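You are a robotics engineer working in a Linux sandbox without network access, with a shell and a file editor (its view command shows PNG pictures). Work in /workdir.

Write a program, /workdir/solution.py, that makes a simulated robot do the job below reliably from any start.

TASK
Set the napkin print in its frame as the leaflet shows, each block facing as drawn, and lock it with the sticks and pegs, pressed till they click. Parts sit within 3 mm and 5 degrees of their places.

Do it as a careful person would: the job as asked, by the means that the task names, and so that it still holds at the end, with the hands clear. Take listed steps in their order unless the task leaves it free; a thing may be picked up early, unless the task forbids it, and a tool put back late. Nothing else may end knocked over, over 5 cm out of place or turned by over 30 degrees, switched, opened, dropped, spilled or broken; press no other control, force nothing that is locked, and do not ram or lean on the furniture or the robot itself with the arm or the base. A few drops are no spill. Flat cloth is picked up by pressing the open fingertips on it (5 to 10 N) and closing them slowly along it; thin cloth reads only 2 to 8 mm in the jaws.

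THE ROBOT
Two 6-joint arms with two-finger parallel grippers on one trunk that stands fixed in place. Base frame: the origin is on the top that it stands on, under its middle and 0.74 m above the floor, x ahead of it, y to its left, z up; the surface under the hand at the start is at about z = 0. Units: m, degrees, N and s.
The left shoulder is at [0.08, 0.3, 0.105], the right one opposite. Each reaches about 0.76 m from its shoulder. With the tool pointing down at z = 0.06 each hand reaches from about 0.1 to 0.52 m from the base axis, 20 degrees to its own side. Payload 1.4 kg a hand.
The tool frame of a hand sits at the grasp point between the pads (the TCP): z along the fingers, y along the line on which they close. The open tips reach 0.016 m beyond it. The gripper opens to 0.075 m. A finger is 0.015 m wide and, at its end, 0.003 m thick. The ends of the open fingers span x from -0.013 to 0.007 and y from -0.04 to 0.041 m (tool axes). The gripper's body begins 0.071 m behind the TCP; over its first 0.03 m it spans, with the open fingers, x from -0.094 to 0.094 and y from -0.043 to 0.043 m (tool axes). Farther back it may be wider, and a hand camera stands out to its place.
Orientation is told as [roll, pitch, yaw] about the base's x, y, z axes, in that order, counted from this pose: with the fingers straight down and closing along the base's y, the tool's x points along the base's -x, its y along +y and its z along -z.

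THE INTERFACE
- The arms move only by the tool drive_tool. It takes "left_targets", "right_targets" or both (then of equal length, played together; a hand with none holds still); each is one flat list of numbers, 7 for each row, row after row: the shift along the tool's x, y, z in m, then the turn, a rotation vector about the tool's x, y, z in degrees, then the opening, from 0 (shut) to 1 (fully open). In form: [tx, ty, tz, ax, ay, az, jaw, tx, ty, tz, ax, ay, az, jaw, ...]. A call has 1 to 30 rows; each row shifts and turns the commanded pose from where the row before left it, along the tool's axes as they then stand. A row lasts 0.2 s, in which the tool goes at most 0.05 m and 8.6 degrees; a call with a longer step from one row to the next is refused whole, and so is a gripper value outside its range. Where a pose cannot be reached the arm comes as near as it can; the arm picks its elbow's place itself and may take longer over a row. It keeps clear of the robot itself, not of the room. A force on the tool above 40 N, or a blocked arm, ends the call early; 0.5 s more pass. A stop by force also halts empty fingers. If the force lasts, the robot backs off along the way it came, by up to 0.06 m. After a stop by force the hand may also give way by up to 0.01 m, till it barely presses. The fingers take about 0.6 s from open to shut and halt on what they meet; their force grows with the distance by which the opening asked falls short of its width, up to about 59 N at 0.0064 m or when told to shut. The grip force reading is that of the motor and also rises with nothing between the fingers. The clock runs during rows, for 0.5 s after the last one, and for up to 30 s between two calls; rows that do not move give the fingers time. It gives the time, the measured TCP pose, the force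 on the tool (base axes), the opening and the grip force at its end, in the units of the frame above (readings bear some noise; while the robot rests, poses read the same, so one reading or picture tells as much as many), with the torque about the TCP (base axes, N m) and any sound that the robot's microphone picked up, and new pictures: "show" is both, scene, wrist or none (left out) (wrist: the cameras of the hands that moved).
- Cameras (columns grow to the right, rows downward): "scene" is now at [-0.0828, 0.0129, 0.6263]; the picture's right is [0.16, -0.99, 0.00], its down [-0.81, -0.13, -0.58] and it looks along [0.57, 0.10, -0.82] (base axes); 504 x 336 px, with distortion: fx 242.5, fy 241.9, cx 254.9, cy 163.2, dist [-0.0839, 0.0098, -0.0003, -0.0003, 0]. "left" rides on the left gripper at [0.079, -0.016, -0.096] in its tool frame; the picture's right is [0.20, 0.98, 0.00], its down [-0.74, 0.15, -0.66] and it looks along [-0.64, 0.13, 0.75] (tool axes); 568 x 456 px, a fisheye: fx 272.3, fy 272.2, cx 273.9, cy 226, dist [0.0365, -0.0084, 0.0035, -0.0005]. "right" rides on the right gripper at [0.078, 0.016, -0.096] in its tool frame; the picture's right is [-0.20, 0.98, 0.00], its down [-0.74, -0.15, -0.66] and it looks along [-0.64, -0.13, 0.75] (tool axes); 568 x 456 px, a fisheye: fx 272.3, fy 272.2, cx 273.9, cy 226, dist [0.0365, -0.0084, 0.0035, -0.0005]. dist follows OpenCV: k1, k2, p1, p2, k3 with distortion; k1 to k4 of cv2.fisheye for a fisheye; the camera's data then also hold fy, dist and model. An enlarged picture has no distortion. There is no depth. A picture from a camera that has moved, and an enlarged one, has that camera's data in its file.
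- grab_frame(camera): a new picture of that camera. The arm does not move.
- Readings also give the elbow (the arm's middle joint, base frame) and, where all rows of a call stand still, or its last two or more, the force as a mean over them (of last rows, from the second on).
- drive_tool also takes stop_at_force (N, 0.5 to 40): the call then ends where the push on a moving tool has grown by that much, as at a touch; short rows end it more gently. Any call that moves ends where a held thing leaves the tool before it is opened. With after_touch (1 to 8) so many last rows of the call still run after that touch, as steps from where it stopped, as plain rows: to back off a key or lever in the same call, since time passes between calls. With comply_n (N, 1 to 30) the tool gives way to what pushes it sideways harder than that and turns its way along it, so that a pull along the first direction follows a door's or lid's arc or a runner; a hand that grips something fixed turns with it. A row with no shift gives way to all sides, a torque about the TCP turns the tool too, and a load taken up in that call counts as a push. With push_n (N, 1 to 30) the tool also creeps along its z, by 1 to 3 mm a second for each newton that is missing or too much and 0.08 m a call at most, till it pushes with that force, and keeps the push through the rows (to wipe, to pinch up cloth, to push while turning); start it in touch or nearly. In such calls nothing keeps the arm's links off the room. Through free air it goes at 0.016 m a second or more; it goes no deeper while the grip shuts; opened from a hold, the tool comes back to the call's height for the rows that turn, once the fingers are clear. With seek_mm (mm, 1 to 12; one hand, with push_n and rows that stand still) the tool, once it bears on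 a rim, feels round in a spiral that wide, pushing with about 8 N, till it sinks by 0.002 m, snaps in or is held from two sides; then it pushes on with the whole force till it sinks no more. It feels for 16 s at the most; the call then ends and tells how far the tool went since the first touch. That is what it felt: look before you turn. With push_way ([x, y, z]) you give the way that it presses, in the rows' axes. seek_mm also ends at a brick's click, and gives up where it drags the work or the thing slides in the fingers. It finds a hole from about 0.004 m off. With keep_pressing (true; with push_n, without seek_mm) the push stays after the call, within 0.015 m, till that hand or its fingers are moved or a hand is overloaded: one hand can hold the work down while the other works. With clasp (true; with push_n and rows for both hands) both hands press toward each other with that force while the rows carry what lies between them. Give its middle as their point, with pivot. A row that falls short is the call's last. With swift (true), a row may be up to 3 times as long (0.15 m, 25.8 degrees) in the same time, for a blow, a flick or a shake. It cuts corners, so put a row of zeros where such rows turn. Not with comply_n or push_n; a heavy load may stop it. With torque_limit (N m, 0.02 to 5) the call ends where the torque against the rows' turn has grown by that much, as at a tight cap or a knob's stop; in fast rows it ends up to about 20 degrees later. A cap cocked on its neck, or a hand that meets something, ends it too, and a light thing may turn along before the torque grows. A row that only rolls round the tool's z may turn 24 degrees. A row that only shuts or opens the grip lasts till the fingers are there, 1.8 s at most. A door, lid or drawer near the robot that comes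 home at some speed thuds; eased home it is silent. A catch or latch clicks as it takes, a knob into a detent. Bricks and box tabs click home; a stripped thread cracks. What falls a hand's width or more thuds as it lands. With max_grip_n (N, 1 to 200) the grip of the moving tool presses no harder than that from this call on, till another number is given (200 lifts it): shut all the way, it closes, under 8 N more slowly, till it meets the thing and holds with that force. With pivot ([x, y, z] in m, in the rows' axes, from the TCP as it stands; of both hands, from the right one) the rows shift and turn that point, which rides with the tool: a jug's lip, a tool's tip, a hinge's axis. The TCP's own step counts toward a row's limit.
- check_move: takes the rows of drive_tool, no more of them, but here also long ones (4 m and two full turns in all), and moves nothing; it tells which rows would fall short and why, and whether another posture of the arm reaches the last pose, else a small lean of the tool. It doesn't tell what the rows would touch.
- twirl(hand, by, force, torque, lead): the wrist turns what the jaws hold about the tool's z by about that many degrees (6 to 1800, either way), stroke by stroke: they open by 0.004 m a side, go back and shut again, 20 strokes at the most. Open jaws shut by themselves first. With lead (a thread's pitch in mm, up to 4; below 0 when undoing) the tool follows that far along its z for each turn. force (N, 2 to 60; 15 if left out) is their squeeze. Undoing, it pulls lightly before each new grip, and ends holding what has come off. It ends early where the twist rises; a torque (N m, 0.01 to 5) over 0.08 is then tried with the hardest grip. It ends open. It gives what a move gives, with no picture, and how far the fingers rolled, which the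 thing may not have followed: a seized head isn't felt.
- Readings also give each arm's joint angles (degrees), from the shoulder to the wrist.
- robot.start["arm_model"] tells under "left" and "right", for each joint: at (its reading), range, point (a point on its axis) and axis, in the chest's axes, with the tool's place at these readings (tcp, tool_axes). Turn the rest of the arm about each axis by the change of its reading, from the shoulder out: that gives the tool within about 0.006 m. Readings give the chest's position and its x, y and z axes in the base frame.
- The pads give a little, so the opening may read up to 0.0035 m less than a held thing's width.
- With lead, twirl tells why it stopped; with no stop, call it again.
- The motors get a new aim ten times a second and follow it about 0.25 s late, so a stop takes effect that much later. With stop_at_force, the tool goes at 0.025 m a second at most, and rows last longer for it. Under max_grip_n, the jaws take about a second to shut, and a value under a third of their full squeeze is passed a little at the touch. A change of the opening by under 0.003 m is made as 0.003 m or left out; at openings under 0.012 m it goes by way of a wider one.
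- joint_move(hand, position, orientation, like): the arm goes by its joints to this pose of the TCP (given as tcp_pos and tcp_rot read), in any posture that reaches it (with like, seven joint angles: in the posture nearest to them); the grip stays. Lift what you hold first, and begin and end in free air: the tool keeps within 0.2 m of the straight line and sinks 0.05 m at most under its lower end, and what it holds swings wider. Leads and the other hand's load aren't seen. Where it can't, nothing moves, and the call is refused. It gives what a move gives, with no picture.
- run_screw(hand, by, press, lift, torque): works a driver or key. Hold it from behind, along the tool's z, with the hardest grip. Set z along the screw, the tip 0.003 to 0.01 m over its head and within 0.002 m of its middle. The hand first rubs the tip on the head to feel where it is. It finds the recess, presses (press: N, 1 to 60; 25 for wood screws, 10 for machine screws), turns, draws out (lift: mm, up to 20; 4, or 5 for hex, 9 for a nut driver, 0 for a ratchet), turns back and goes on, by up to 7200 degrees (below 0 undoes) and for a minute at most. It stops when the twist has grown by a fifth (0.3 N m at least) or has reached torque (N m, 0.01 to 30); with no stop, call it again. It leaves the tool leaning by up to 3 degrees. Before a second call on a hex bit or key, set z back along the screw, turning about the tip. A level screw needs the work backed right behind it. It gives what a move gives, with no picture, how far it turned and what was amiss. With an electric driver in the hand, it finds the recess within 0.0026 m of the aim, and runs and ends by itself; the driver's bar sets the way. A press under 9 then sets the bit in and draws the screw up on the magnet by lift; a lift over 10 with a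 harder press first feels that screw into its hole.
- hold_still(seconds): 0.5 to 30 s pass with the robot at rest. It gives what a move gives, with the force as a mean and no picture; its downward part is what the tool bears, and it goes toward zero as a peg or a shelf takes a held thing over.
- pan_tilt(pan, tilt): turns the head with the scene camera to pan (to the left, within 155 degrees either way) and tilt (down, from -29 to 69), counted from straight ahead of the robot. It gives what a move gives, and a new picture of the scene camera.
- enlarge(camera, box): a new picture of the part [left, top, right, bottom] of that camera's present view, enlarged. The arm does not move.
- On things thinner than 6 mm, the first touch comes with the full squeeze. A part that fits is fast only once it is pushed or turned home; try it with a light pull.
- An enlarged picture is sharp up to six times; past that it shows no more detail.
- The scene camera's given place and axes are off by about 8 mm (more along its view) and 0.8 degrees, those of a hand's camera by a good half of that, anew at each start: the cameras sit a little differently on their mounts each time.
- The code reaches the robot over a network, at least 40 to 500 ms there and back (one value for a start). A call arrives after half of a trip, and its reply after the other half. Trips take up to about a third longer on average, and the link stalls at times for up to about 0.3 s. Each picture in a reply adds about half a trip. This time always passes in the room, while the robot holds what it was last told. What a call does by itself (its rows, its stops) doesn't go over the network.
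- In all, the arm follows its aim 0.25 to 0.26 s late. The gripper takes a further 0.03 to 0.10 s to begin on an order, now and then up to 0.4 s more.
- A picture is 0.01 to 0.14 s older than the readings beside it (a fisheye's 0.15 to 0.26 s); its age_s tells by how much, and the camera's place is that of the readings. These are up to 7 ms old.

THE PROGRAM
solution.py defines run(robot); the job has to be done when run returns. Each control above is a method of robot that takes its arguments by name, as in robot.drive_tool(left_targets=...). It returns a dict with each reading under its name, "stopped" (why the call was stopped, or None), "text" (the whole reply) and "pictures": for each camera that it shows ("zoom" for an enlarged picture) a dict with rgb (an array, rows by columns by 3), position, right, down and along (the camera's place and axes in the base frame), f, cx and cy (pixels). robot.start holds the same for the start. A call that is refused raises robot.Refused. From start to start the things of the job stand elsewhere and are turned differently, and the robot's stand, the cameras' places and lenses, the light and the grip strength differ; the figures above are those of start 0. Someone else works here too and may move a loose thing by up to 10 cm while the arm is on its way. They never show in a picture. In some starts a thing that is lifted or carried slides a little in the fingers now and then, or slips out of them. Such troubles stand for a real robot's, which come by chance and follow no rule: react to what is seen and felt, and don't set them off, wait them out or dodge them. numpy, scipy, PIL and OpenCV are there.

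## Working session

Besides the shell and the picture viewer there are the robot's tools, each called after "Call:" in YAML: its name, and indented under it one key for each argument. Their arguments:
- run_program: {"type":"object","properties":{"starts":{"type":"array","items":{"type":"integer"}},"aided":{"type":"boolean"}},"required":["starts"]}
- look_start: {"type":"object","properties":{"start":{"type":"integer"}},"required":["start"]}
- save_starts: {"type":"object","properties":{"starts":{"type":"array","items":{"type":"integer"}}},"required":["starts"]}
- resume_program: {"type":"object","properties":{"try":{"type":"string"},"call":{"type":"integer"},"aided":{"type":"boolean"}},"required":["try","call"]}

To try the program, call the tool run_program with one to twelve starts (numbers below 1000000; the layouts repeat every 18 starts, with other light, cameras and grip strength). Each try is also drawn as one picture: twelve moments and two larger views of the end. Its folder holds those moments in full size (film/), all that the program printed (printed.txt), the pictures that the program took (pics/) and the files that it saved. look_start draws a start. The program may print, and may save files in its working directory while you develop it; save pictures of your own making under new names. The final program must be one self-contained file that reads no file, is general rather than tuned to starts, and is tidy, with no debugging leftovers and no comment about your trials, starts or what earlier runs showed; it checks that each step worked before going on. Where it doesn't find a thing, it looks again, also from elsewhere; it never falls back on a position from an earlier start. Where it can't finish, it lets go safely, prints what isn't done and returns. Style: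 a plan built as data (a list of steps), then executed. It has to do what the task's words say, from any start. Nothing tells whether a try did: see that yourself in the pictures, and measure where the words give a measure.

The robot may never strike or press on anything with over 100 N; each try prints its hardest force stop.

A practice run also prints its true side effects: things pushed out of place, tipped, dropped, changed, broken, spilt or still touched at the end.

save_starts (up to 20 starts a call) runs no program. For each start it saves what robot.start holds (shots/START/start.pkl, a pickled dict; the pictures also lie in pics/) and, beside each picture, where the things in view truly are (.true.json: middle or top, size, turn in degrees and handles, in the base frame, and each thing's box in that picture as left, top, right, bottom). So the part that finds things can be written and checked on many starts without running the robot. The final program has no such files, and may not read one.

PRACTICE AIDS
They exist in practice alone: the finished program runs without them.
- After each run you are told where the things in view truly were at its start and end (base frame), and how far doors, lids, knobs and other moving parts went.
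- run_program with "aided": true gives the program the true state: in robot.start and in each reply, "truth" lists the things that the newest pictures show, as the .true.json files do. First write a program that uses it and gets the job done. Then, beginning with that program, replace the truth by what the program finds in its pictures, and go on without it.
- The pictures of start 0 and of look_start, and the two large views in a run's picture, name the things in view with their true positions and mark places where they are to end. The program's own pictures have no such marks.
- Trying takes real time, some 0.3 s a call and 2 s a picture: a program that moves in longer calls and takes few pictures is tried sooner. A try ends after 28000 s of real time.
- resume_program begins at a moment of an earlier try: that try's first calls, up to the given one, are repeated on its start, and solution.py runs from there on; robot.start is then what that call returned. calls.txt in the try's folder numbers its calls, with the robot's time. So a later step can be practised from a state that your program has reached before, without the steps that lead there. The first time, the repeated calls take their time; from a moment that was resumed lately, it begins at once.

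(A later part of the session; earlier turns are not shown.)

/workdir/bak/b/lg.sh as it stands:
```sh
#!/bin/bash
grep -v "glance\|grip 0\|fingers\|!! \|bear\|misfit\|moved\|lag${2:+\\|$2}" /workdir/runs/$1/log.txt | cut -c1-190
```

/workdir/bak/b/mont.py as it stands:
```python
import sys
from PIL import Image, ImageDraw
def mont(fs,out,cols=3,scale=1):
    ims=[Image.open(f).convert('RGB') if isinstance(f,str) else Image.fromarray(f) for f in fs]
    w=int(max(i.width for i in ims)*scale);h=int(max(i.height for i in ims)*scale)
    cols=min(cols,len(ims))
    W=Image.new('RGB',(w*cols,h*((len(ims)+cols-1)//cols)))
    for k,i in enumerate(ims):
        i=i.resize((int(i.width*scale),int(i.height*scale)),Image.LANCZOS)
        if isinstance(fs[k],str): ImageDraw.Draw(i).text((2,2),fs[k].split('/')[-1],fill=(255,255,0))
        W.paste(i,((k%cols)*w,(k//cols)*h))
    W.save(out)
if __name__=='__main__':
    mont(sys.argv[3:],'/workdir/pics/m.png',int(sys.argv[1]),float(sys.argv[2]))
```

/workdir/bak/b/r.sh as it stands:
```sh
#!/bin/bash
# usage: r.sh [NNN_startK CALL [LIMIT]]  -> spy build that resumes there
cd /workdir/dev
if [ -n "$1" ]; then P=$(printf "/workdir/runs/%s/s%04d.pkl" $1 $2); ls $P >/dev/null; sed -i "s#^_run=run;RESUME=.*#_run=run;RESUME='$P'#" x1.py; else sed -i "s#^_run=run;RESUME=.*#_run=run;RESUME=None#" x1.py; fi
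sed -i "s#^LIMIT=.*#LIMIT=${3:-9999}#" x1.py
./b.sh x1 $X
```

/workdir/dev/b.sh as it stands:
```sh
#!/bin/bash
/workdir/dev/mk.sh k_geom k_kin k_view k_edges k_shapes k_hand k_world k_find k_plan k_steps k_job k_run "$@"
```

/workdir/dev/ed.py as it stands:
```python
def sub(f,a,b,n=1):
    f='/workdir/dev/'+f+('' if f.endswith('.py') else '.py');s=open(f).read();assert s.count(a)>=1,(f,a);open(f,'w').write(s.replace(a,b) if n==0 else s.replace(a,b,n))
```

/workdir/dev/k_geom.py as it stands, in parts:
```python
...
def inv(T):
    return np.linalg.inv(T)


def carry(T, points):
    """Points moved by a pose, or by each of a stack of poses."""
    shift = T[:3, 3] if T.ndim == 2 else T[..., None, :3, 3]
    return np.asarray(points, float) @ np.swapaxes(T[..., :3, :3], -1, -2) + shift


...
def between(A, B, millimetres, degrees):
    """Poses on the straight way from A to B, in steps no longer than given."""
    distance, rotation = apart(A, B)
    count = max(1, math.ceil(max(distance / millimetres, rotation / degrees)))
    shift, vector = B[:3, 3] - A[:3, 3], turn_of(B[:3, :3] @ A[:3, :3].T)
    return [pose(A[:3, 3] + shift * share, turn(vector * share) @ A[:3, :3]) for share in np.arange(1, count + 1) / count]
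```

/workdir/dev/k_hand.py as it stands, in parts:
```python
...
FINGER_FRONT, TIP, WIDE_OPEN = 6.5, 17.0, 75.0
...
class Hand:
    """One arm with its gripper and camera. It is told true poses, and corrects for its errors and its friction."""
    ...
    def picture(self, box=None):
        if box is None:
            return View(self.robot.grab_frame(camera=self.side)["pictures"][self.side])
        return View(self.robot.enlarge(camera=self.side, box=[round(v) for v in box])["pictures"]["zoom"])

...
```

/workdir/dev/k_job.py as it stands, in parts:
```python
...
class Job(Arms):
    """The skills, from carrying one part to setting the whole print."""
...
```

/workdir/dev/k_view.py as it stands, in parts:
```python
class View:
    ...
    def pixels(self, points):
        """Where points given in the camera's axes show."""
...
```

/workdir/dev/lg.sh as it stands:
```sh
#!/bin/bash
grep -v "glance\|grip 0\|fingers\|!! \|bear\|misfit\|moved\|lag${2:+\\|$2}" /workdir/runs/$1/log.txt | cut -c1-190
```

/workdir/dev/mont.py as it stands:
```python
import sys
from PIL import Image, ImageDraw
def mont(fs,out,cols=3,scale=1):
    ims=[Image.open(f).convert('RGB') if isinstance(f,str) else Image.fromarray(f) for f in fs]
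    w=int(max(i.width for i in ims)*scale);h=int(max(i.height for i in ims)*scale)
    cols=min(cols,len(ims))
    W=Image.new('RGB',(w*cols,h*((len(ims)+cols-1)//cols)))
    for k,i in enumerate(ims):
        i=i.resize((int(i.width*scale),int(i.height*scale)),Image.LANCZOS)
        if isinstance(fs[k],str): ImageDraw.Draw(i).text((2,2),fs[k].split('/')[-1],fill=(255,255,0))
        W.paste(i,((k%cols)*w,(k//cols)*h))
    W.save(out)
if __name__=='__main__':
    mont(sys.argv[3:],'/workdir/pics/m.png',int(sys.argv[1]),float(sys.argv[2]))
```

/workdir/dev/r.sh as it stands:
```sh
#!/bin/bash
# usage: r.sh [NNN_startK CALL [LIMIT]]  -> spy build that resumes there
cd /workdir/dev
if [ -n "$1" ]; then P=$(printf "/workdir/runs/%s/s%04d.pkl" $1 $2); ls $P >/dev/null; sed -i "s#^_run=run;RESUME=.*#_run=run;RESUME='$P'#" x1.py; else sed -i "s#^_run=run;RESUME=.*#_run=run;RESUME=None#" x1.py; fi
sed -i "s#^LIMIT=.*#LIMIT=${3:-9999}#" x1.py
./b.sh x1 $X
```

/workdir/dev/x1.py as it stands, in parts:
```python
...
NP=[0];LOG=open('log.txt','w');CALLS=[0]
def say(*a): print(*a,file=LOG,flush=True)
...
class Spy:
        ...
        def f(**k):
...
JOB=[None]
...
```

View /workdir/pics/s.png

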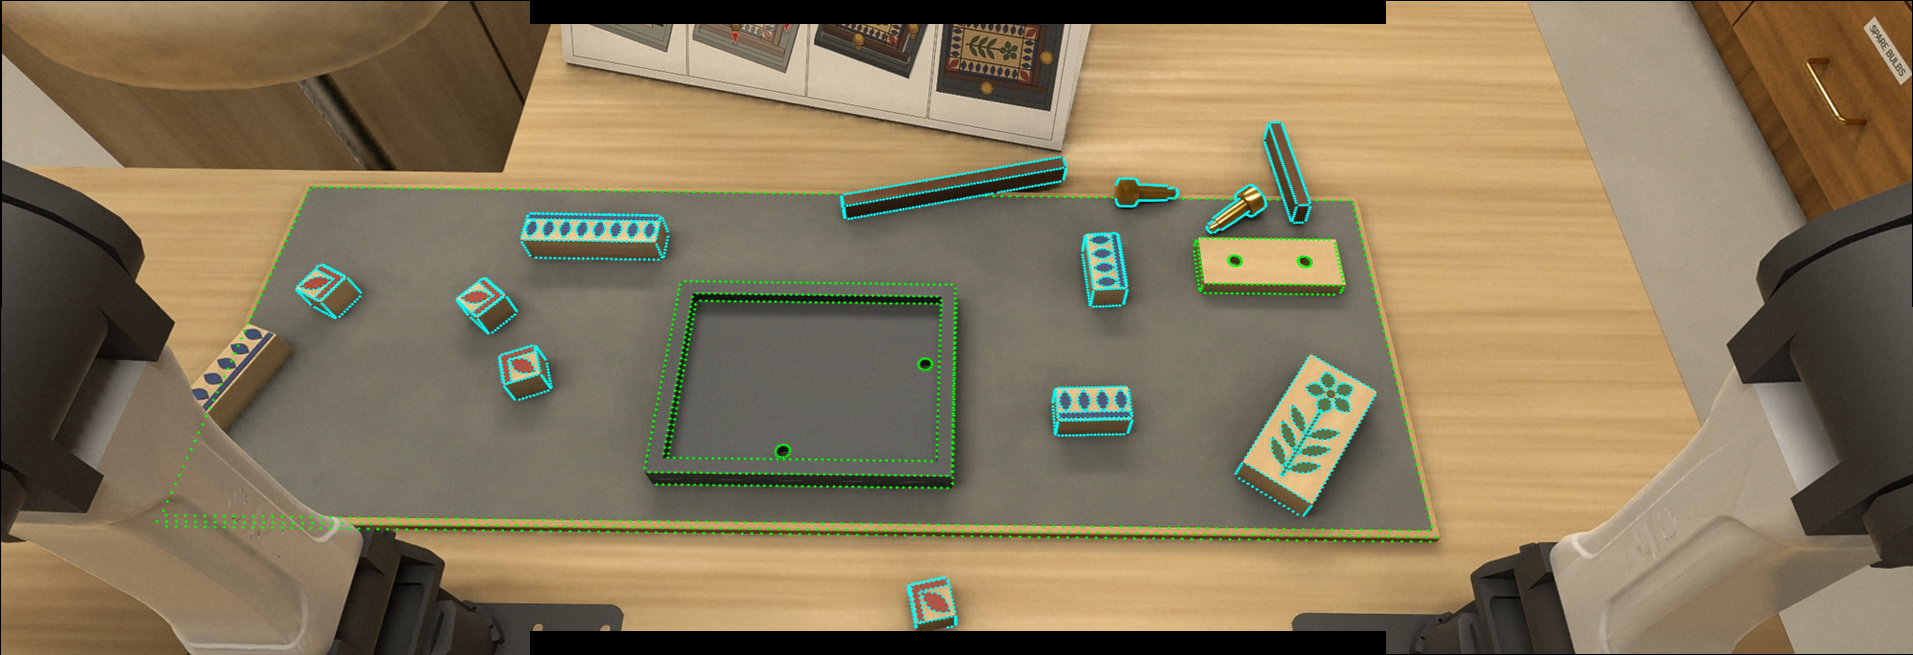

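```bash
cd /workdir; cat > /tmp/e.py <<'EOF'
from ed import sub
sub('k_find','for bare in (False, True):','for bare in (False, False, True):')
sub('k_find','''first by their colours, then by bare wood."""''','''twice by their colours, then by bare wood."""''')
EOF
PYTHONPATH=/workdir/dev python /tmp/e.py; python dev/sv.py 036_start220 | cut -c1-300;  dev/r.sh "" "" 1100; grep -n "^_run\|^LIMIT" solution.py
```

```text
036_start220 4 {} ['long stick [-0.5  0.3  0.1] up [-0.0, -0.0, 1.0] m 0.93', 'short stick [ 1.   1.2 -0.9] up [-0.15, 0.1, 0.98] m 0.74'] 35
2201:LIMIT=1100
2269:_run=run;RESUME=None
```

Call:
run_program:
  starts: [235,237,238,242,246,249]

```text
start 235: the program ran to its end; ended at 1093 s after 652 calls; force stops 0; side effects: none; picture: runs/041_start235/film.png
truly, at the start (base frame, m): corner block middle [0.17, 0.019, 0.012], turned 111.0 degrees; corner block middle [0.315, 0.311, 0.021], turned 134.0 degrees; corner block middle [0.439, 0.219, 0.021], turned -52.0 degrees; corner block middle [0.276, 0.246, 0.021], turned -78.0 degrees; long border block middle [0.423, 0.296, 0.021], turned 149.0 degrees; long border block middle [0.333, 0.455, 0.021], turned 42.0 degrees; short border block middle [0.304, -0.063, 0.021], turned -23.0 degrees; short border block middle [0.365, -0.101, 0.021], turned -119.0 degrees; flower block middle [0.215, -0.268, 0.021], turned 6.0 degrees; long locking stick middle [0.437, 0.012, 0.018], turned 124.0 degrees; short locking stick middle [0.474, -0.267, 0.016], turned -143.0 degrees; taper peg middle [0.369, -0.297, 0.016], turned -90.0 degrees; taper peg middle [0.275, -0.17, 0.017], turned -19.0 degrees; printing parts board middle [0.325, 0.1, 0.011], turned -90.0 degrees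; printing frame middle [0.29, 0.1, 0.019], turned -90.0 degrees; printing leaflet middle [0.641, 0.05, 0.133], turned -85.0 degrees
truly, at the end (base frame, m): corner block middle [0.268, 0.054, 0.03], turned 90.0 degrees; corner block middle [0.268, 0.174, 0.03], turned 0.0 degrees; corner block middle [0.34, 0.174, 0.03], turned -90.0 degrees; corner block middle [0.34, 0.054, 0.03], turned -180.0 degrees; long border block middle [0.268, 0.114, 0.03], turned 90.0 degrees; long border block middle [0.34, 0.114, 0.03], turned -90.0 degrees; short border block middle [0.304, 0.174, 0.03], turned 0.0 degrees; short border block middle [0.304, 0.054, 0.03], turned -180.0 degrees; flower block middle [0.304, 0.114, 0.03], turned -90.0 degrees; long locking stick middle [0.437, 0.012, 0.018], turned 124.0 degrees; short locking stick middle [0.304, 0.031, 0.023], turned -180.0 degrees; taper peg middle [0.369, -0.297, 0.016], turned -89.0 degrees; taper peg middle [0.275, -0.17, 0.017], turned -19.0 degrees
Trying again: the corner is not where it was.
Trying again: the left arm has not got there.
Trying again: the short stick is not in its place.
Trying again: the short stick is not in its place.
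Trying again: no hand can get there to take the short stick.
Trying again: no hand can get there to take the short stick.
Trying again: no hand can get there to take the short stick.
Trying again: no hand can get there to take the short stick.
Trying again: no hand can get there to take the short stick.
Stopping, as too many attempts have failed.
Not done: short stick, long stick, near peg, right peg.
calls 652 cpu 189

start 237: the program ran to its end; ended at 1359 s after 727 calls; force stops 0; side effects: none; picture: runs/041_start237/film.png
truly, at the start (base frame, m): corner block middle [0.183, 0.165, 0.018], turned -41.0 degrees; corner block middle [0.485, 0.3, 0.012], turned 52.0 degrees; corner block middle [0.262, 0.36, 0.021], turned 87.0 degrees; corner block middle [0.284, 0.237, 0.021], turned -109.0 degrees; long border block middle [0.363, 0.26, 0.021], turned 117.0 degrees; long border block middle [0.233, 0.456, 0.021], turned 5.0 degrees; short border block middle [0.245, -0.065, 0.021], turned 0.0 degrees; short border block middle [0.354, -0.044, 0.021], turned -166.0 degrees; flower block middle [0.261, -0.22, 0.021], turned 61.0 degrees; long locking stick middle [0.419, 0.033, 0.018], turned -92.0 degrees; short locking stick middle [0.319, -0.317, 0.005], turned -10.0 degrees; taper peg middle [0.465, -0.213, 0.013], turned -33.0 degrees; taper peg middle [0.422, -0.345, 0.008], turned -58.0 degrees; printing parts board middle [0.325, 0.1, 0.011], turned -90.0 degrees; printing frame middle [0.29, 0.1, 0.019], turned -90.0 degrees; printing leaflet middle [0.627, 0.044, 0.133], turned -80.0 degrees
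truly, at the end (base frame, m): corner block middle [0.268, 0.173, 0.03], turned 0.0 degrees; corner block middle [0.268, 0.054, 0.03], turned 90.0 degrees; corner block middle [0.34, 0.054, 0.03], turned 180.0 degrees; corner block middle [0.34, 0.173, 0.03], turned -90.0 degrees; long border block middle [0.268, 0.114, 0.03], turned 90.0 degrees; long border block middle [0.34, 0.114, 0.03], turned -90.0 degrees; short border block middle [0.304, 0.173, 0.03], turned 0.0 degrees; short border block middle [0.304, 0.054, 0.03], turned -180.0 degrees; flower block middle [0.304, 0.114, 0.03], turned -90.0 degrees; long locking stick middle [0.251, 0.1, 0.027], turned -90.0 degrees; short locking stick middle [0.304, 0.037, 0.027], turned 0.0 degrees; taper peg middle [0.238, 0.113, 0.035], turned -79.0 degrees; taper peg middle [0.303, 0.024, 0.035], turned -48.0 degrees
The print is set and locked.
calls 727 cpu 94

start 238: the program ran to its end; ended at 1551 s after 827 calls; force stops 1, the hardest at 44 N; side effects: none; picture: runs/041_start238/film.png
truly, at the start (base frame, m): corner block middle [0.175, 0.088, 0.015], turned -101.0 degrees; corner block middle [0.246, 0.463, 0.021], turned 128.0 degrees; corner block middle [0.175, 0.332, 0.016], turned 126.0 degrees; corner block middle [0.415, 0.24, 0.021], turned -101.0 degrees; long border block middle [0.359, 0.273, 0.021], turned -75.0 degrees; long border block middle [0.342, 0.434, 0.021], turned 58.0 degrees; short border block middle [0.268, -0.038, 0.021], turned 92.0 degrees; short border block middle [0.362, -0.074, 0.021], turned 175.0 degrees; flower block middle [0.235, -0.113, 0.021], turned 4.0 degrees; long locking stick middle [0.44, 0.037, 0.018], turned 79.0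 degrees; short locking stick middle [0.308, -0.312, 0.016], turned -59.0 degrees; taper peg middle [0.32, -0.167, 0.017], turned -70.0 degrees; taper peg middle [0.319, -0.219, 0.017], turned -161.0 degrees; printing parts board middle [0.325, 0.1, 0.011], turned -90.0 degrees; printing frame middle [0.29, 0.1, 0.019], turned -90.0 degrees; printing leaflet middle [0.608, 0.065, 0.133], turned -86.0 degrees
truly, at the end (base frame, m): corner block middle [0.268, 0.173, 0.03], turned 0.0 degrees; corner block middle [0.34, 0.174, 0.03], turned -90.0 degrees; corner block middle [0.268, 0.054, 0.03], turned 90.0 degrees; corner block middle [0.34, 0.054, 0.03], turned 180.0 degrees; long border block middle [0.34, 0.114, 0.03], turned -90.0 degrees; long border block middle [0.268, 0.114, 0.03], turned 90.0 degrees; short border block middle [0.304, 0.173, 0.03], turned 0.0 degrees; short border block middle [0.304, 0.054, 0.03], turned 180.0 degrees; flower block middle [0.304, 0.114, 0.03], turned -90.0 degrees; long locking stick middle [0.251, 0.1, 0.027], turned 90.0 degrees; short locking stick middle [0.304, 0.037, 0.027], turned 0.0 degrees; taper peg middle [0.303, 0.025, 0.035], turned -17.0 degrees; taper peg middle [0.238, 0.113, 0.035], turned -131.0 degrees
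Trying again: the flower is not where it was.
Trying again: the long stick does not go down between the walls.
Trying again: the left arm was stopped: stopped in row 3 (left hand): the force on the tool passed its limit at 44 N (the readings are from after the stop); the commanded pose is now the measured one.
The print is set and locked.
calls 827 cpu 149

start 242: the program ran to its end; ended at 1690 s after 875 calls; force stops 0; side effects: none; picture: runs/041_start242/film.png
truly, at the start (base frame, m): corner block middle [0.133, 0.166, 0.018], turned 120.0 degrees; corner block middle [0.289, 0.266, 0.021], turned -109.0 degrees; corner block middle [0.118, 0.3, 0.012], turned -123.0 degrees; corner block middle [0.229, 0.215, 0.021], turned 118.0 degrees; long border block middle [0.385, 0.216, 0.021], turned 174.0 degrees; long border block middle [0.286, 0.411, 0.021], turned 79.0 degrees; short border block middle [0.235, -0.095, 0.021], turned 33.0 degrees; short border block middle [0.374, -0.159, 0.021], turned 49.0 degrees; flower block middle [0.227, -0.194, 0.021], turned -44.0 degrees; long locking stick middle [0.397, 0.077, 0.018], turned -79.0 degrees; short locking stick middle [0.177, -0.315, 0.018], turned -25.0 degrees; taper peg middle [0.379, -0.232, 0.022], turned -13.0 degrees; taper peg middle [0.436, -0.281, 0.008], turned 63.0 degrees; printing parts board middle [0.275, 0.05, 0.011], turned -90.0 degrees; printing frame middle [0.24, 0.05, 0.019], turned -90.0 degrees; printing leaflet middle [0.587, 0.042, 0.133], turned -84.0 degrees
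truly, at the end (base frame, m): corner block middle [0.219, 0.124, 0.03], turned 0.0 degrees; corner block middle [0.29, 0.124, 0.03], turned -90.0 degrees; corner block middle [0.219, 0.004, 0.03], turned 90.0 degrees; corner block middle [0.29, 0.004, 0.03], turned -180.0 degrees; long border block middle [0.219, 0.064, 0.03], turned 90.0 degrees; long border block middle [0.29, 0.064, 0.03], turned -90.0 degrees; short border block middle [0.254, 0.124, 0.03], turned 0.0 degrees; short border block middle [0.254, 0.004, 0.03], turned -180.0 degrees; flower block middle [0.254, 0.064, 0.03], turned -90.0 degrees; long locking stick middle [0.201, 0.05, 0.027], turned -90.0 degrees; short locking stick middle [0.254, -0.012, 0.027], turned -180.0 degrees; taper peg middle [0.189, 0.063, 0.035], turned -18.0 degrees; taper peg middle [0.253, -0.025, 0.035], turned -33.0 degrees
Trying again: something is in the way of the right hand.
The print is set and locked.
calls 875 cpu 172

start 246: the program ran to its end; ended at 1903 s after 874 calls; force stops 0; side effects: none; picture: runs/041_start246/film.png
truly, at the start (base frame, m): corner block middle [0.142, 0.068, 0.012], turned 6.0 degrees; corner block middle [0.231, 0.198, 0.021], turned 11.0 degrees; corner block middle [0.488, 0.076, 0.012], turned -113.0 degrees; corner block middle [0.255, 0.146, 0.021], turned 120.0 degrees; long border block middle [0.377, 0.12, 0.021], turned 114.0 degrees; long border block middle [0.224, 0.324, 0.021], turned 33.0 degrees; short border block middle [0.255, -0.193, 0.021], turned 116.0 degrees; short border block middle [0.344, -0.224, 0.021], turned 35.0 degrees; flower block middle [0.262, -0.298, 0.021], turned 78.0 degrees; long locking stick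 middle [0.446, -0.056, 0.018], turned 118.0 degrees; short locking stick middle [0.368, -0.51, 0.009], turned -156.0 degrees; taper peg middle [0.262, -0.428, 0.017], turned -7.0 degrees; taper peg middle [0.459, -0.21, 0.015], turned -17.0 degrees; printing parts board middle [0.325, -0.05, 0.011], turned -90.0 degrees; printing frame middle [0.29, -0.05, 0.019], turned -90.0 degrees; dress form middle [0.61, 0.42, 0.03], turned 80.0 degrees
truly, at the end (base frame, m): corner block middle [0.268, 0.024, 0.03], turned 0.0 degrees; corner block middle [0.34, 0.024, 0.03], turned -90.0 degrees; corner block middle [0.268, -0.096, 0.03], turned 90.0 degrees; corner block middle [0.34, -0.096, 0.03], turned -180.0 degrees; long border block middle [0.34, -0.036, 0.03], turned -90.0 degrees; long border block middle [0.268, -0.036, 0.03], turned 90.0 degrees; short border block middle [0.304, -0.096, 0.03], turned 180.0 degrees; short border block middle [0.304, 0.024, 0.03], turned 0.0 degrees; flower block middle [0.304, -0.036, 0.03], turned -90.0 degrees; long locking stick middle [0.251, -0.05, 0.027], turned -90.0 degrees; short locking stick middle [0.304, -0.112, 0.027], turned 180.0 degrees; taper peg middle [0.238, -0.037, 0.035], turned -101.0 degrees; taper peg middle [0.303, -0.125, 0.035], turned -84.0 degrees
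Trying again: something is in the way of the right hand.
Trying again: the right arm was stopped: stopped in row 18 (right hand): the held thing left the tool; the commanded pose is now the measured one.
Trying again: the right arm was stopped: stopped in row 9 (right hand): the held thing left the tool; the commanded pose is now the measured one.
The print is set and locked.
calls 874 cpu 185

start 249: the program ran to its end; ended at 1468 s after 737 calls; force stops 0; side effects: none; picture: runs/041_start249/film.png
truly, at the start (base frame, m): corner block middle [0.169, 0.091, 0.012], turned -161.0 degrees; corner block middle [0.253, 0.491, 0.021], turned -108.0 degrees; corner block middle [0.305, 0.369, 0.021], turned 87.0 degrees; corner block middle [0.274, 0.239, 0.021], turned -140.0 degrees; long border block middle [0.371, 0.267, 0.021], turned 105.0 degrees; long border block middle [0.229, 0.319, 0.021], turned 57.0 degrees; short border block middle [0.41, -0.049, 0.021], turned -53.0 degrees; short border block middle [0.353, -0.056, 0.021], turned 85.0 degrees; flower block middle [0.163, -0.128, 0.017], turned -107.0 degrees; long locking stick middle [0.419, 0.196, 0.018], turned 91.0 degrees; short locking stick middle [0.359, -0.325, 0.005], turned 19.0 degrees; taper peg middle [0.284, -0.266, 0.017], turned -140.0 degrees; taper peg middle [0.36, -0.239, 0.024], turned 153.0 degrees; printing parts board middle [0.325, 0.1, 0.011], turned -90.0 degrees; printing frame middle [0.29, 0.1, 0.019], turned -90.0 degrees; printing leaflet middle [0.636, 0.096, 0.133], turned -77.0 degrees
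truly, at the end (base frame, m): corner block middle [0.34, 0.174, 0.03], turned -90.0 degrees; corner block middle [0.268, 0.054, 0.03], turned 90.0 degrees; corner block middle [0.268, 0.174, 0.03], turned 0.0 degrees; corner block middle [0.34, 0.054, 0.03], turned 180.0 degrees; long border block middle [0.34, 0.114, 0.03], turned -90.0 degrees; long border block middle [0.268, 0.114, 0.03], turned 90.0 degrees; short border block middle [0.304, 0.174, 0.03], turned 0.0 degrees; short border block middle [0.304, 0.054, 0.03], turned 180.0 degrees; flower block middle [0.304, 0.114, 0.03], turned -90.0 degrees; long locking stick middle [0.251, 0.101, 0.027], turned -90.0 degrees; short locking stick middle [0.304, 0.037, 0.027], turned 0.0 degrees; taper peg middle [0.238, 0.113, 0.035], turned -55.0 degrees; taper peg middle [0.302, 0.025, 0.035], turned -71.0 degrees
Trying again: something is in the way of the right hand.
The print is set and locked.
calls 737 cpu 88
```

```bash
cd /workdir; dev/lg.sh 041_start235 | grep -n "" | sed -n '/FETCH short stick/,$p' | head -70; grep -n "!!" runs/041_start235/log.txt | cut -c1-150 | head -30
```

```text
85:FETCH short stick call 485 t 867.8 cpu 94
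86:  pick short stick right cost 3.3 at [ 477.4 -269.7   15.4] lean 7 15 tip 10.9 to [ 13.5 -72.8  18.9] final
87:    examine short stick 0.71 [ 0.8  0.6 -0.   3.3  1.6  0.2]  v063
88:    examine short stick 0.88 [-0.1 -0.7  0.8 -5.1 -3.6  0.7]  v064
89:    examine short stick 0.77 [ 1.1 -0.8 -0.1 -0.1  0.  -1. ]  v067
90:PUSH short stick (np.int64(1),) call 514
91:    chose right push the short stick [304.4  13.   30.4] z [ -0.1  20.8 -97.8] y [-0.3 97.8 20.8] 0.7
92:    examine short stick 0.5 [0. 0. 0. 0. 0. 0.]  v068
93:    anchor right 530 [-0.9  2.3 -2.4  0.4 -0.2 -0. ] -> [-1.1  0.2  0.4 -0.2 -0.2 -0.1]
94:SURVEY 543 missing {} placed 9 v069
95:FETCH short stick call 543 t 954.3 cpu 109
96:PUSH short stick (np.int64(1),) call 543
97:    chose right push the short stick [301.1  14.9  30.4] z [ -0.1  20.8 -97.8] y [-0.3 97.8 20.8] 0.7
98:    examine short stick 0.73 [ 2.9 -5.9 -4.  90.   0.2 -0.1]  v070
99:    anchor right 561 [-1.2 -1.3  1.5 -0.7 -0.  -0. ] -> [-0.2 -1.3  1.2 -0.6 -0.1 -0. ]
100:SURVEY 574 missing {} placed 9 v071
101:FETCH short stick call 574 t 1006.4 cpu 120
102:SWEEP short stick [304.   28.9  23.9] call 574
103:SURVEY 587 missing {} placed 9 v072
104:FETCH short stick call 587 t 1006.4 cpu 131
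105:SWEEP short stick [304.   28.9  23.9] call 587
106:SURVEY 600 missing {} placed 9 v073
107:FETCH short stick call 600 t 1006.4 cpu 143
108:SWEEP short stick [304.   28.9  23.9] call 600
109:SURVEY 613 missing {} placed 9 v074
110:FETCH short stick call 613 t 1006.4 cpu 155
111:SWEEP short stick [304.   28.9  23.9] call 613
112:SURVEY 626 missing {} placed 9 v075
113:FETCH short stick call 626 t 1006.4 cpu 166
114:SWEEP short stick [304.   28.9  23.9] call 626
115:SURVEY 639 missing {} placed 9 v076
116:FETCH short stick call 639 t 1006.4 cpu 177
117:SWEEP short stick [304.   28.9  23.9] call 639
118:SURVEY 652 missing {} placed 9 v077
212:   !! pick Trouble('the corner is not where it was')
213:   !! fetch Trouble('the corner is not where it was')
221:   !! catch_up Trouble('the left arm has not got there')
222:   !! pick Trouble('the left arm has not got there')
223:   !! fetch Trouble('the left arm has not got there')
286:   !! check_place Trouble('the short stick is not in its place')
287:   !! push Trouble('the short stick is not in its place')
299:   !! check_place Trouble('the short stick is not in its place')
300:   !! push Trouble('the short stick is not in its place')
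306:   !! choose Trouble('no hand can get there to take the short stick')
307:   !! sweep Trouble('no hand can get there to take the short stick')
308:   !! fetch Trouble('no hand can get there to take the short stick')
312:   !! choose Trouble('no hand can get there to take the short stick')
313:   !! sweep Trouble('no hand can get there to take the short stick')
314:   !! fetch Trouble('no hand can get there to take the short stick')
318:   !! choose Trouble('no hand can get there to take the short stick')
319:   !! sweep Trouble('no hand can get there to take the short stick')
320:   !! fetch Trouble('no hand can get there to take the short stick')
324:   !! choose Trouble('no hand can get there to take the short stick')
325:   !! sweep Trouble('no hand can get there to take the short stick')
326:   !! fetch Trouble('no hand can get there to take the short stick')
330:   !! choose Trouble('no hand can get there to take the short stick')
331:   !! sweep Trouble('no hand can get there to take the short stick')
332:   !! fetch Trouble('no hand can get there to take the short stick')
336:   !! choose Trouble('no hand can get there to take the short stick')
337:   !! sweep Trouble('no hand can get there to take the short stick')
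338:   !! fetch Trouble('no hand can get there to take the short stick')
```

```bash
cd /workdir; sed -n '205,305p' runs/041_start235/log.txt | cut -c1-200; python dev/mont.py 2 0.8 runs/041_start235/v06{6,7,8}.jpg runs/041_start235/v070.jpg
```

```text
    examine long border 0.87 [ 0.3 -0.6 -0.  -0.1 -0.  -0.6]  v049
    misfit near border [ 0.3 -0.1  0.   0.6]
FETCH near right corner call 375 t 671.7 cpu 62
  pick corner left cost 9.3 at [170.4  16.2  11.8] lean 0 0 tip 7.3 to [ 110.  -105.    11.8] stage
      lag [2.6 0.3]
      glance l 381 0.72 [-1.2  0.9 -0.7  0.3  0.  -0.1]
    examine corner 0.18 [0. 0. 0. 0. 0. 0.]  v050
   !! pick Trouble('the corner is not where it was')
   !! fetch Trouble('the corner is not where it was')
      lag [5.1 0.5]
    anchor left 386 [ 0.   1.1 -5.1 -0.4 -0.2 -0.2] -> [ 0.2  0.7 -3.  -0.4 -0.2 -0.2]
SURVEY 399 missing {} placed 8 v051
FETCH near right corner call 399 t 694.0 cpu 77
  pick corner left cost 8.0 at [166.  -52.3  11.8] lean 30 40 tip 7.9 to [ -25.  -165.    14.9] stage
      NEW 403 left hand out of reach, approached as far as the arm can row 20 (row 20: the arm would meet the robot's body; short by 0.029 m and 5.0 degrees)
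      lag [118.2  19.5]
   !! catch_up Trouble('the left arm has not got there')
   !! pick Trouble('the left arm has not got there')
   !! fetch Trouble('the left arm has not got there')
      lag [2.4 0.8]
    anchor left 408 [ 1.2 -0.9  0.6  0.2 -0.3  0.8] -> [ 0.9 -0.2  0.   0.1 -0.   0.3]
SURVEY 421 missing {} placed 8 v052
FETCH near right corner call 421 t 733.3 cpu 90
  pick corner right cost 8.2 at [166.  -52.3  11.8] lean 30 40 tip 11.8 to [ -70.  -225.    14.9] stage
      lag [1.5 0.2]
      glance r 428 0.61 [ 3.1 -1.4  0.5 -0.2 -0.2 -0. ]
    examine corner 0.89 [ 0.5  0.6 -0.  -0.  -0.  -0.4]  v053
      glance r 432 0.6 [ 0.9 -0.5  0.4 -0.1 -0.   0.1]
    examine corner 0.84 [ 0.2 -0.3  0.  -0.   0.  -1.2]  v054
      lag [0.8 0.3]
      glance r 440 0.75 [-1.   0.2 -1.4 -0.1  0.5 -0.1]
    grip 0.81 [ 2.2 -1.  -2.2 -0.3  1.  -0.5] w 22.8 v055
      glance r 446 0.84 [-1.3  1.4 -0.4  0.1  0.2  0.2]
    examine corner 0.87 [-0.1 -2.7 -0.  -0.   0.  -0.9]  v056
FETCH near right corner call 446 t 793.9 cpu 92
  pick corner left cost 3.3 at [ 221.2 -129.7   20.6] lean 0 0 tip 20.6 to [-30.6 -46.5  21.5] final
      lag [2.8 0.3]
      lag [2.4 0.5]
      glance l 454 0.88 [ 1.3  0.1 -0.5 -0.   0.1  0.1]
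    examine corner 0.85 [-0.   0.  -0.   0.  -0.   1.2]  v057
      glance l 457 0.92 [-0.8 -0.6 -0.7 -0.   0.1 -0.1]
    examine corner 0.85 [-0.   0.2 -0.  -0.  -0.  -0.4]  v058
      lag [2.  0.2]
      glance l 462 0.81 [ 1.3  0.8  0.4 -0.  -0.   0.1]
    grip 0.9 [ 0.3  0.   0.   0.   2.1 -0.1] w 22.6 v059
      glance l 468 0.8 [ 0.3  0.1 -0.1 -0.1  0.1  0.1]
    grip 0.77 [-0.1  0.  -0.7 -0.3 -1.7  0.1] w 22.6 v060
      glance l 472 0.82 [-0.8 -0.6  0.2 -0.1  0.1 -0.2]
    examine corner 0.81 [-1.3 -0.1  0.  -0.  -0.   0.7]  v061
    misfit near right corner [-8.5 -0.7  0.   0.9]
PUSH near right corner (np.int64(0),) call 472
    chose left push the near right corner [241.7  51.   23.9] z [ 20.8   0.1 -97.8] y [97.8  0.3 20.8] 0.1
      lag [0.8 0.5]
      glance l 477 0.61 [-0.1  0.9  0.1  0.1  0.1  0. ]
      bear [ 2.  0. -0.] tip off [ 3.5 -0.1  0.3] force [-2.6  1.7 -0.7]   40.7
      glance l 485 0.66 [-0.2  1.  -0.6  0.1  0.1  0.1]
    examine corner 0.83 [ 0.6 -0.3 -0.  -0.  -0.  -0.1]  v062
    misfit near right corner [ 0.6 -1.  -0.   0.1]
FETCH short stick call 485 t 867.8 cpu 94
  pick short stick right cost 3.3 at [ 477.4 -269.7   15.4] lean 7 15 tip 10.9 to [ 13.5 -72.8  18.9] final
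      lag [2.3 0.9]
      lag [0.6 0.2]
      glance r 494 0.77 [-0.4  1.5  1.4  0.3 -0.1 -0.2]
    examine short stick 0.71 [ 0.8  0.6 -0.   3.3  1.6  0.2]  v063
      glance r 496 0.71 [-0.3  1.5  0.3  0.1  0.   0. ]
    examine short stick 0.88 [-0.1 -0.7  0.8 -5.1 -3.6  0.7]  v064
      lag [3.2 0.1]
      glance r 504 0.83 [ 2.1 -1.3 -0.2 -0.2 -0.2  0.1]
    grip 0.48 [ 0.5 -0.3 -0.8 -0.4  2.6 -1.1] w 9.0 v065
      glance r 510 0.83 [ 1.8 -1.4 -0.1 -0.1 -0.  -0.1]
    grip 0.64 [ 0.2 -0.5 -3.1  0.4 -2.  -0. ] w 9.0 v066
      glance r 514 0.84 [ 0.2  0.3 -0.7 -0.1 -0.   0.2]
    examine short stick 0.77 [ 1.1 -0.8 -0.1 -0.1  0.  -1. ]  v067
    misfit short stick [ 0.  -9.9 -0.1  1. ]
PUSH short stick (np.int64(1),) call 514
    chose right push the short stick [304.4  13.   30.4] z [ -0.1  20.8 -97.8] y [-0.3 97.8 20.8] 0.7
      lag [2.5 0.3]
      glance r 519 0.78 [ 0.4 -0.4 -0.  -0.1 -0.2  0. ]
      bear [-0.  5. -0.] tip off [ 4.8 16.5  5.7] force [ 1.6 -1.3 -0.5]   52.6
      glance r 525 0.79 [-0.2  0.3 -0.8 -0.1 -0.1  0.1]
    examine short stick 0.5 [0. 0. 0. 0. 0. 0.]  v068
   !! check_place Trouble('the short stick is not in its place')
   !! push Trouble('the short stick is not in its place')
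      lag [3.5 0.4]
    anchor right 530 [-0.9  2.3 -2.4  0.4 -0.2 -0. ] -> [-1.1  0.2  0.4 -0.2 -0.2 -0.1]
SURVEY 543 missing {} placed 9 v069
FETCH short stick call 543 t 954.3 cpu 109
PUSH short stick (np.int64(1),) call 543
    chose right push the short stick [301.1  14.9  30.4] z [ -0.1  20.8 -97.8] y [-0.3 97.8 20.8] 0.7
      lag [0.9 0.3]
      glance r 548 0.84 [ 1.  -1.2 -0.3 -0.1 -0.  -0.1]
      bear [-0.  5. -0.] tip off [ 3.5 16.2  5.6] force [ 1.9 -1.2 -0.4]   52.4
      glance r 556 0.83 [-0.8  0.5 -0.6 -0.1 -0.1  0.1]
    examine short stick 0.73 [ 2.9 -5.9 -4.  90.   0.2 -0.1]  v070
   !! check_place Trouble('the short stick is not in its place')
   !! push Trouble('the short stick is not in its place')
      lag [2.1 0.6]
    anchor right 561 [-1.2 -1.3  1.5 -0.7 -0.  -0. ] -> [-0.2 -1.3  1.2 -0.6 -0.1 -0. ]
SURVEY 574 missing {} placed 9 v071
FETCH short stick call 574 t 1006.4 cpu 120
SWEEP short stick [304.   28.9  23.9] call 574
```

View /workdir/pics/m.png

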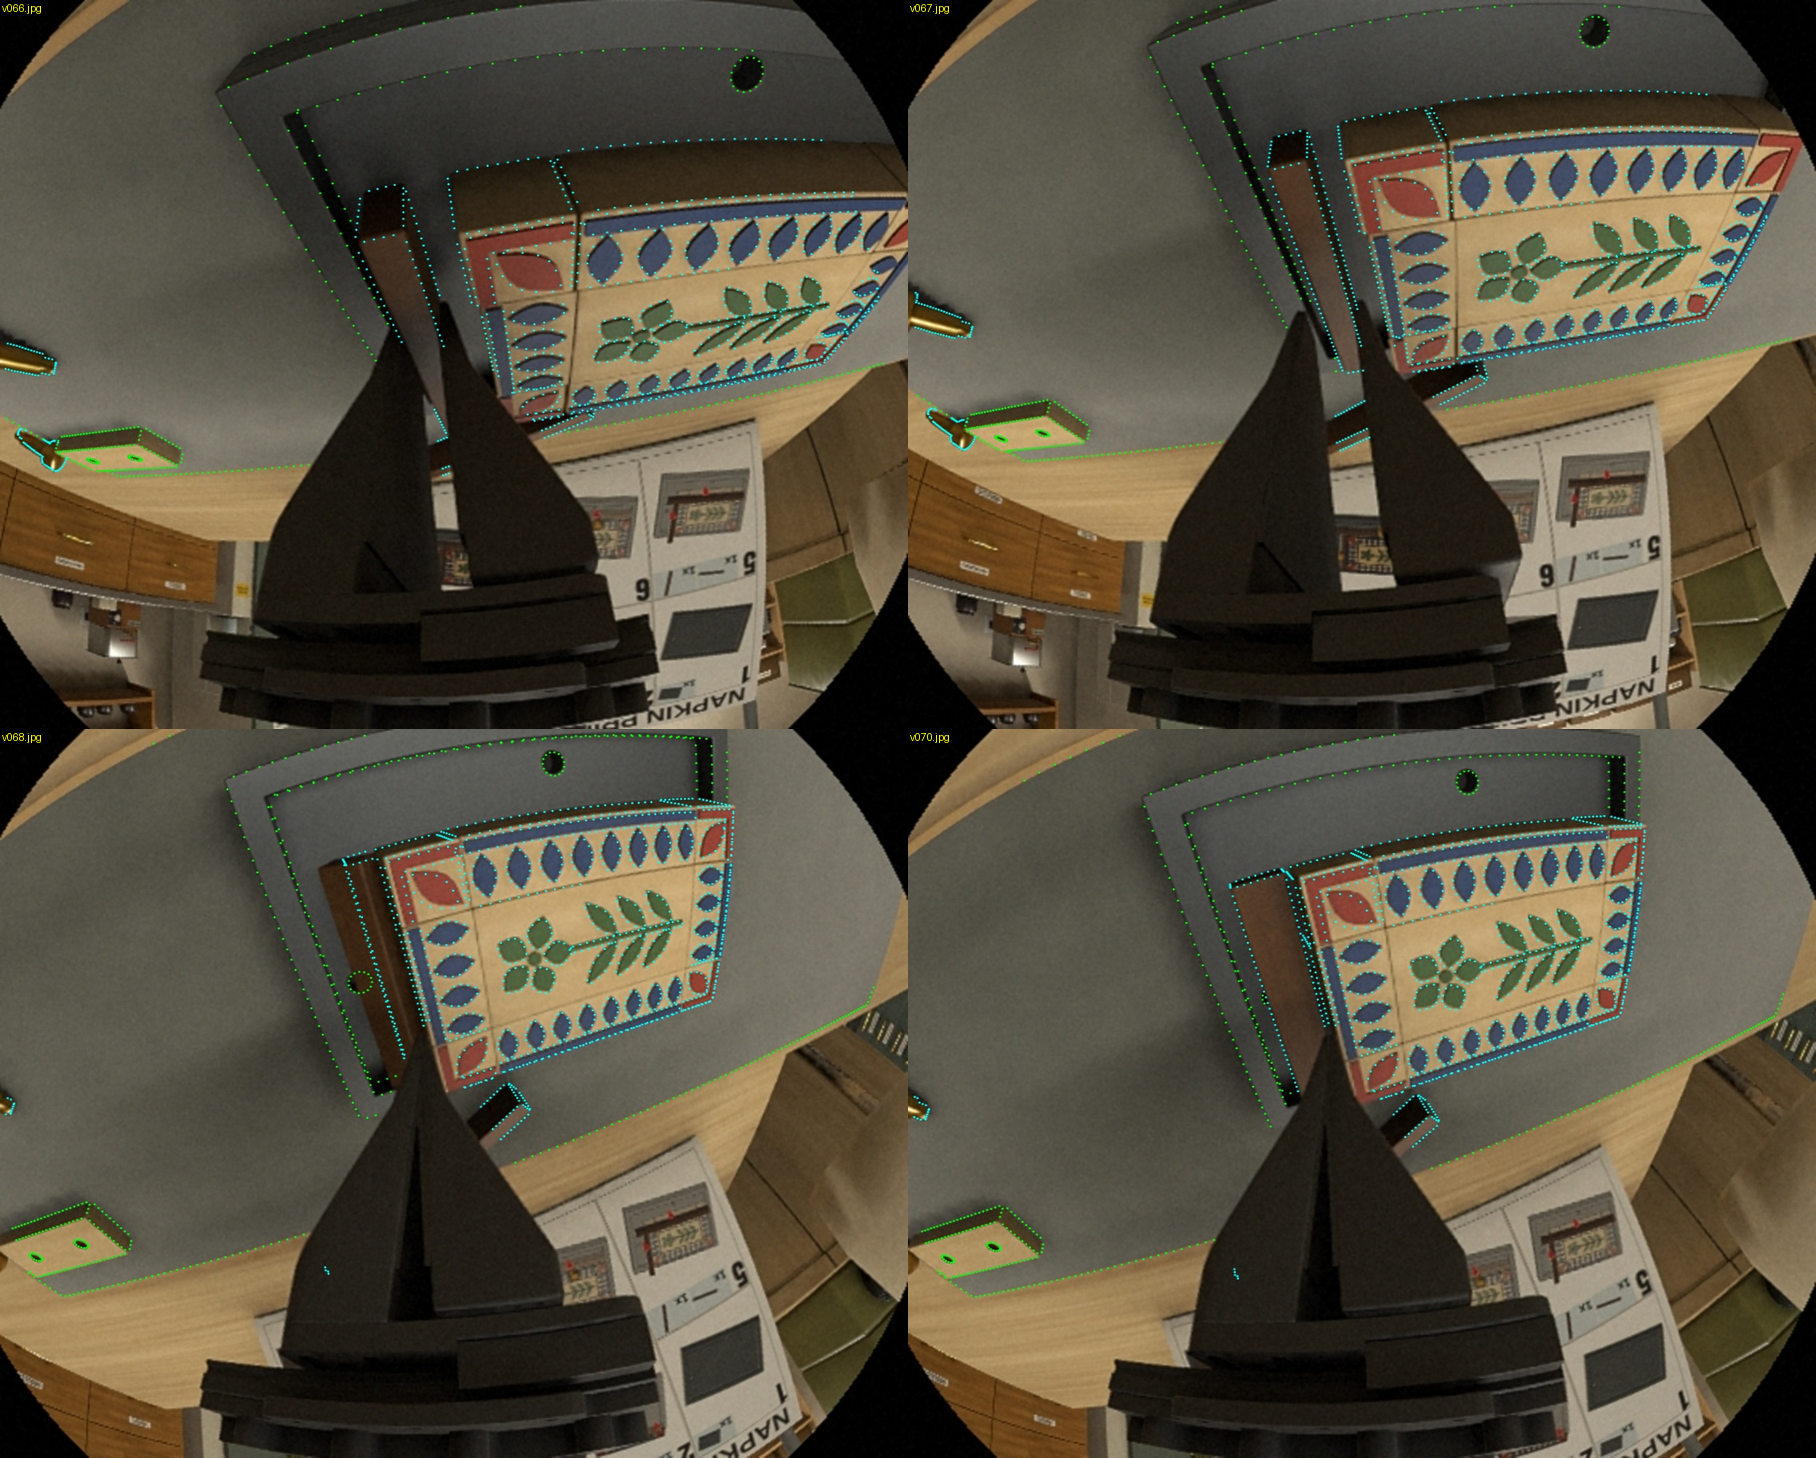

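```bash
cd /workdir; cat > dev/x8.py <<'EOF'

def _shot(h,tag):
    v=h.picture();NP[0]+=1;c=v.pixels(carry(inv(h.mount),TIP*Z)).astype(int)
    im=v.rgb[max(c[1]-170,0):c[1]+40,c[0]-110:c[0]+110];cv2.imwrite(f'p{NP[0]:03d}.jpg',cv2.resize(im,None,fx=2.5,fy=2.5,interpolation=cv2.INTER_CUBIC)[...,::-1])
    say('  shot',NP[0],tag,carry(inv(JOB[0].world.frame)@h.tool,TIP*Z))
def _mv2(h,*P,f=Hand.move,**k):
    if k.get('step')!=2: f(h,*P,**k);return _shot(h,'move')
    for T in P:
        for Q in between(h.goal,T,3.6,9): f(h,Q,**k);_shot(h,'stroke')
Hand.move=_mv2
def _br(h,*a,f=Hand.bear,**k): f(h,*a,**k);_shot(h,'bear')
Hand.bear=_br
def _pu(J,*a,f=Job.push):
    try: f(J,*a)
    finally: raise Enough
Job.push=_pu
EOF
X=x8 dev/r.sh 041_start235 514 1100
```

```text
(no output)
```

Call:
resume_program:
  try: "041_start235"
  call: 514

```text
start 235: the program ran to its end; ended at 945 s after 21 calls; force stops 0; side effects: none; picture: runs/042_start235/film.png
truly, at the start (base frame, m): corner block middle [0.17, 0.019, 0.012], turned 111.0 degrees; corner block middle [0.315, 0.311, 0.021], turned 134.0 degrees; corner block middle [0.439, 0.219, 0.021], turned -52.0 degrees; corner block middle [0.276, 0.246, 0.021], turned -78.0 degrees; long border block middle [0.423, 0.296, 0.021], turned 149.0 degrees; long border block middle [0.333, 0.455, 0.021], turned 42.0 degrees; short border block middle [0.304, -0.063, 0.021], turned -23.0 degrees; short border block middle [0.365, -0.101, 0.021], turned -119.0 degrees; flower block middle [0.215, -0.268, 0.021], turned 6.0 degrees; long locking stick middle [0.437, 0.012, 0.018], turned 124.0 degrees; short locking stick middle [0.474, -0.267, 0.016], turned -143.0 degrees; taper peg middle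 [0.369, -0.297, 0.016], turned -90.0 degrees; taper peg middle [0.275, -0.17, 0.017], turned -19.0 degrees; printing parts board middle [0.325, 0.1, 0.011], turned -90.0 degrees; printing frame middle [0.29, 0.1, 0.019], turned -90.0 degrees; printing leaflet middle [0.641, 0.05, 0.133], turned -85.0 degrees
truly, at the end (base frame, m): corner block middle [0.268, 0.054, 0.03], turned 90.0 degrees; corner block middle [0.268, 0.174, 0.03], turned 0.0 degrees; corner block middle [0.34, 0.174, 0.03], turned -90.0 degrees; corner block middle [0.339, 0.054, 0.03], turned 180.0 degrees; long border block middle [0.268, 0.114, 0.03], turned 90.0 degrees; long border block middle [0.339, 0.114, 0.03], turned -90.0 degrees; short border block middle [0.304, 0.174, 0.03], turned 0.0 degrees; short border block middle [0.304, 0.054, 0.03], turned 180.0 degrees; flower block middle [0.304, 0.114, 0.03], turned -90.0 degrees; long locking stick middle [0.437, 0.012, 0.018], turned 124.0 degrees; short locking stick middle [0.304, 0.036, 0.027], turned 180.0 degrees; taper peg middle [0.369, -0.297, 0.016], turned -89.0 degrees; taper peg middle [0.275, -0.17, 0.017], turned -19.0 degrees; printing frame middle [0.29, 0.1, 0.019], turned -90.0 degrees; printing parts board middle [0.325, 0.1, 0.011], turned -90.0 degrees; printing leaflet middle [0.641, 0.05, 0.133], turned -85.0 degrees
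calls 535 cpu 2
```

```bash
cd /workdir; cat runs/042_start235/log.txt | cut -c1-160; python dev/mont.py 5 0.7 runs/042_start235/p0*.jpg
```

```text
PUSH short stick (np.int64(1),) call 514
    chose right push the short stick [304.4  13.   30.4] z [ -0.1  20.8 -97.8] y [-0.3 97.8 20.8] 0.7
      lag [2.2 0.3]
      glance r 519 0.76 [-0.1 -0.2 -0.  -0.1 -0.1  0.1]
  shot 1 move [ 14.  -85.5  21.5]
  shot 2 stroke [ 14.7 -82.8  21.2]
  shot 3 stroke [ 15.4 -79.1  19.9]
  shot 4 stroke [ 15.8 -75.6  20.9]
  shot 5 stroke [ 15.8 -72.5  20.9]
      bear [-0.  5. -0.] tip off [ 4.6 16.9  6.4] force [-1.3 -4.2 -1.4]   53.2
  shot 6 bear [ 18.1 -54.5  27.9]
  shot 7 move [ 19.7 -59.7  56. ]
      glance r 535 0.8 [ 0.1  0.2 -0.8 -0.1 -0.1  0.1]
    examine short stick 0.85 [-0.5 -0.5  0.1  0.  -0.  -0.1]  v008
    misfit short stick [-0.5 -0.5 -0.   0.1]
```

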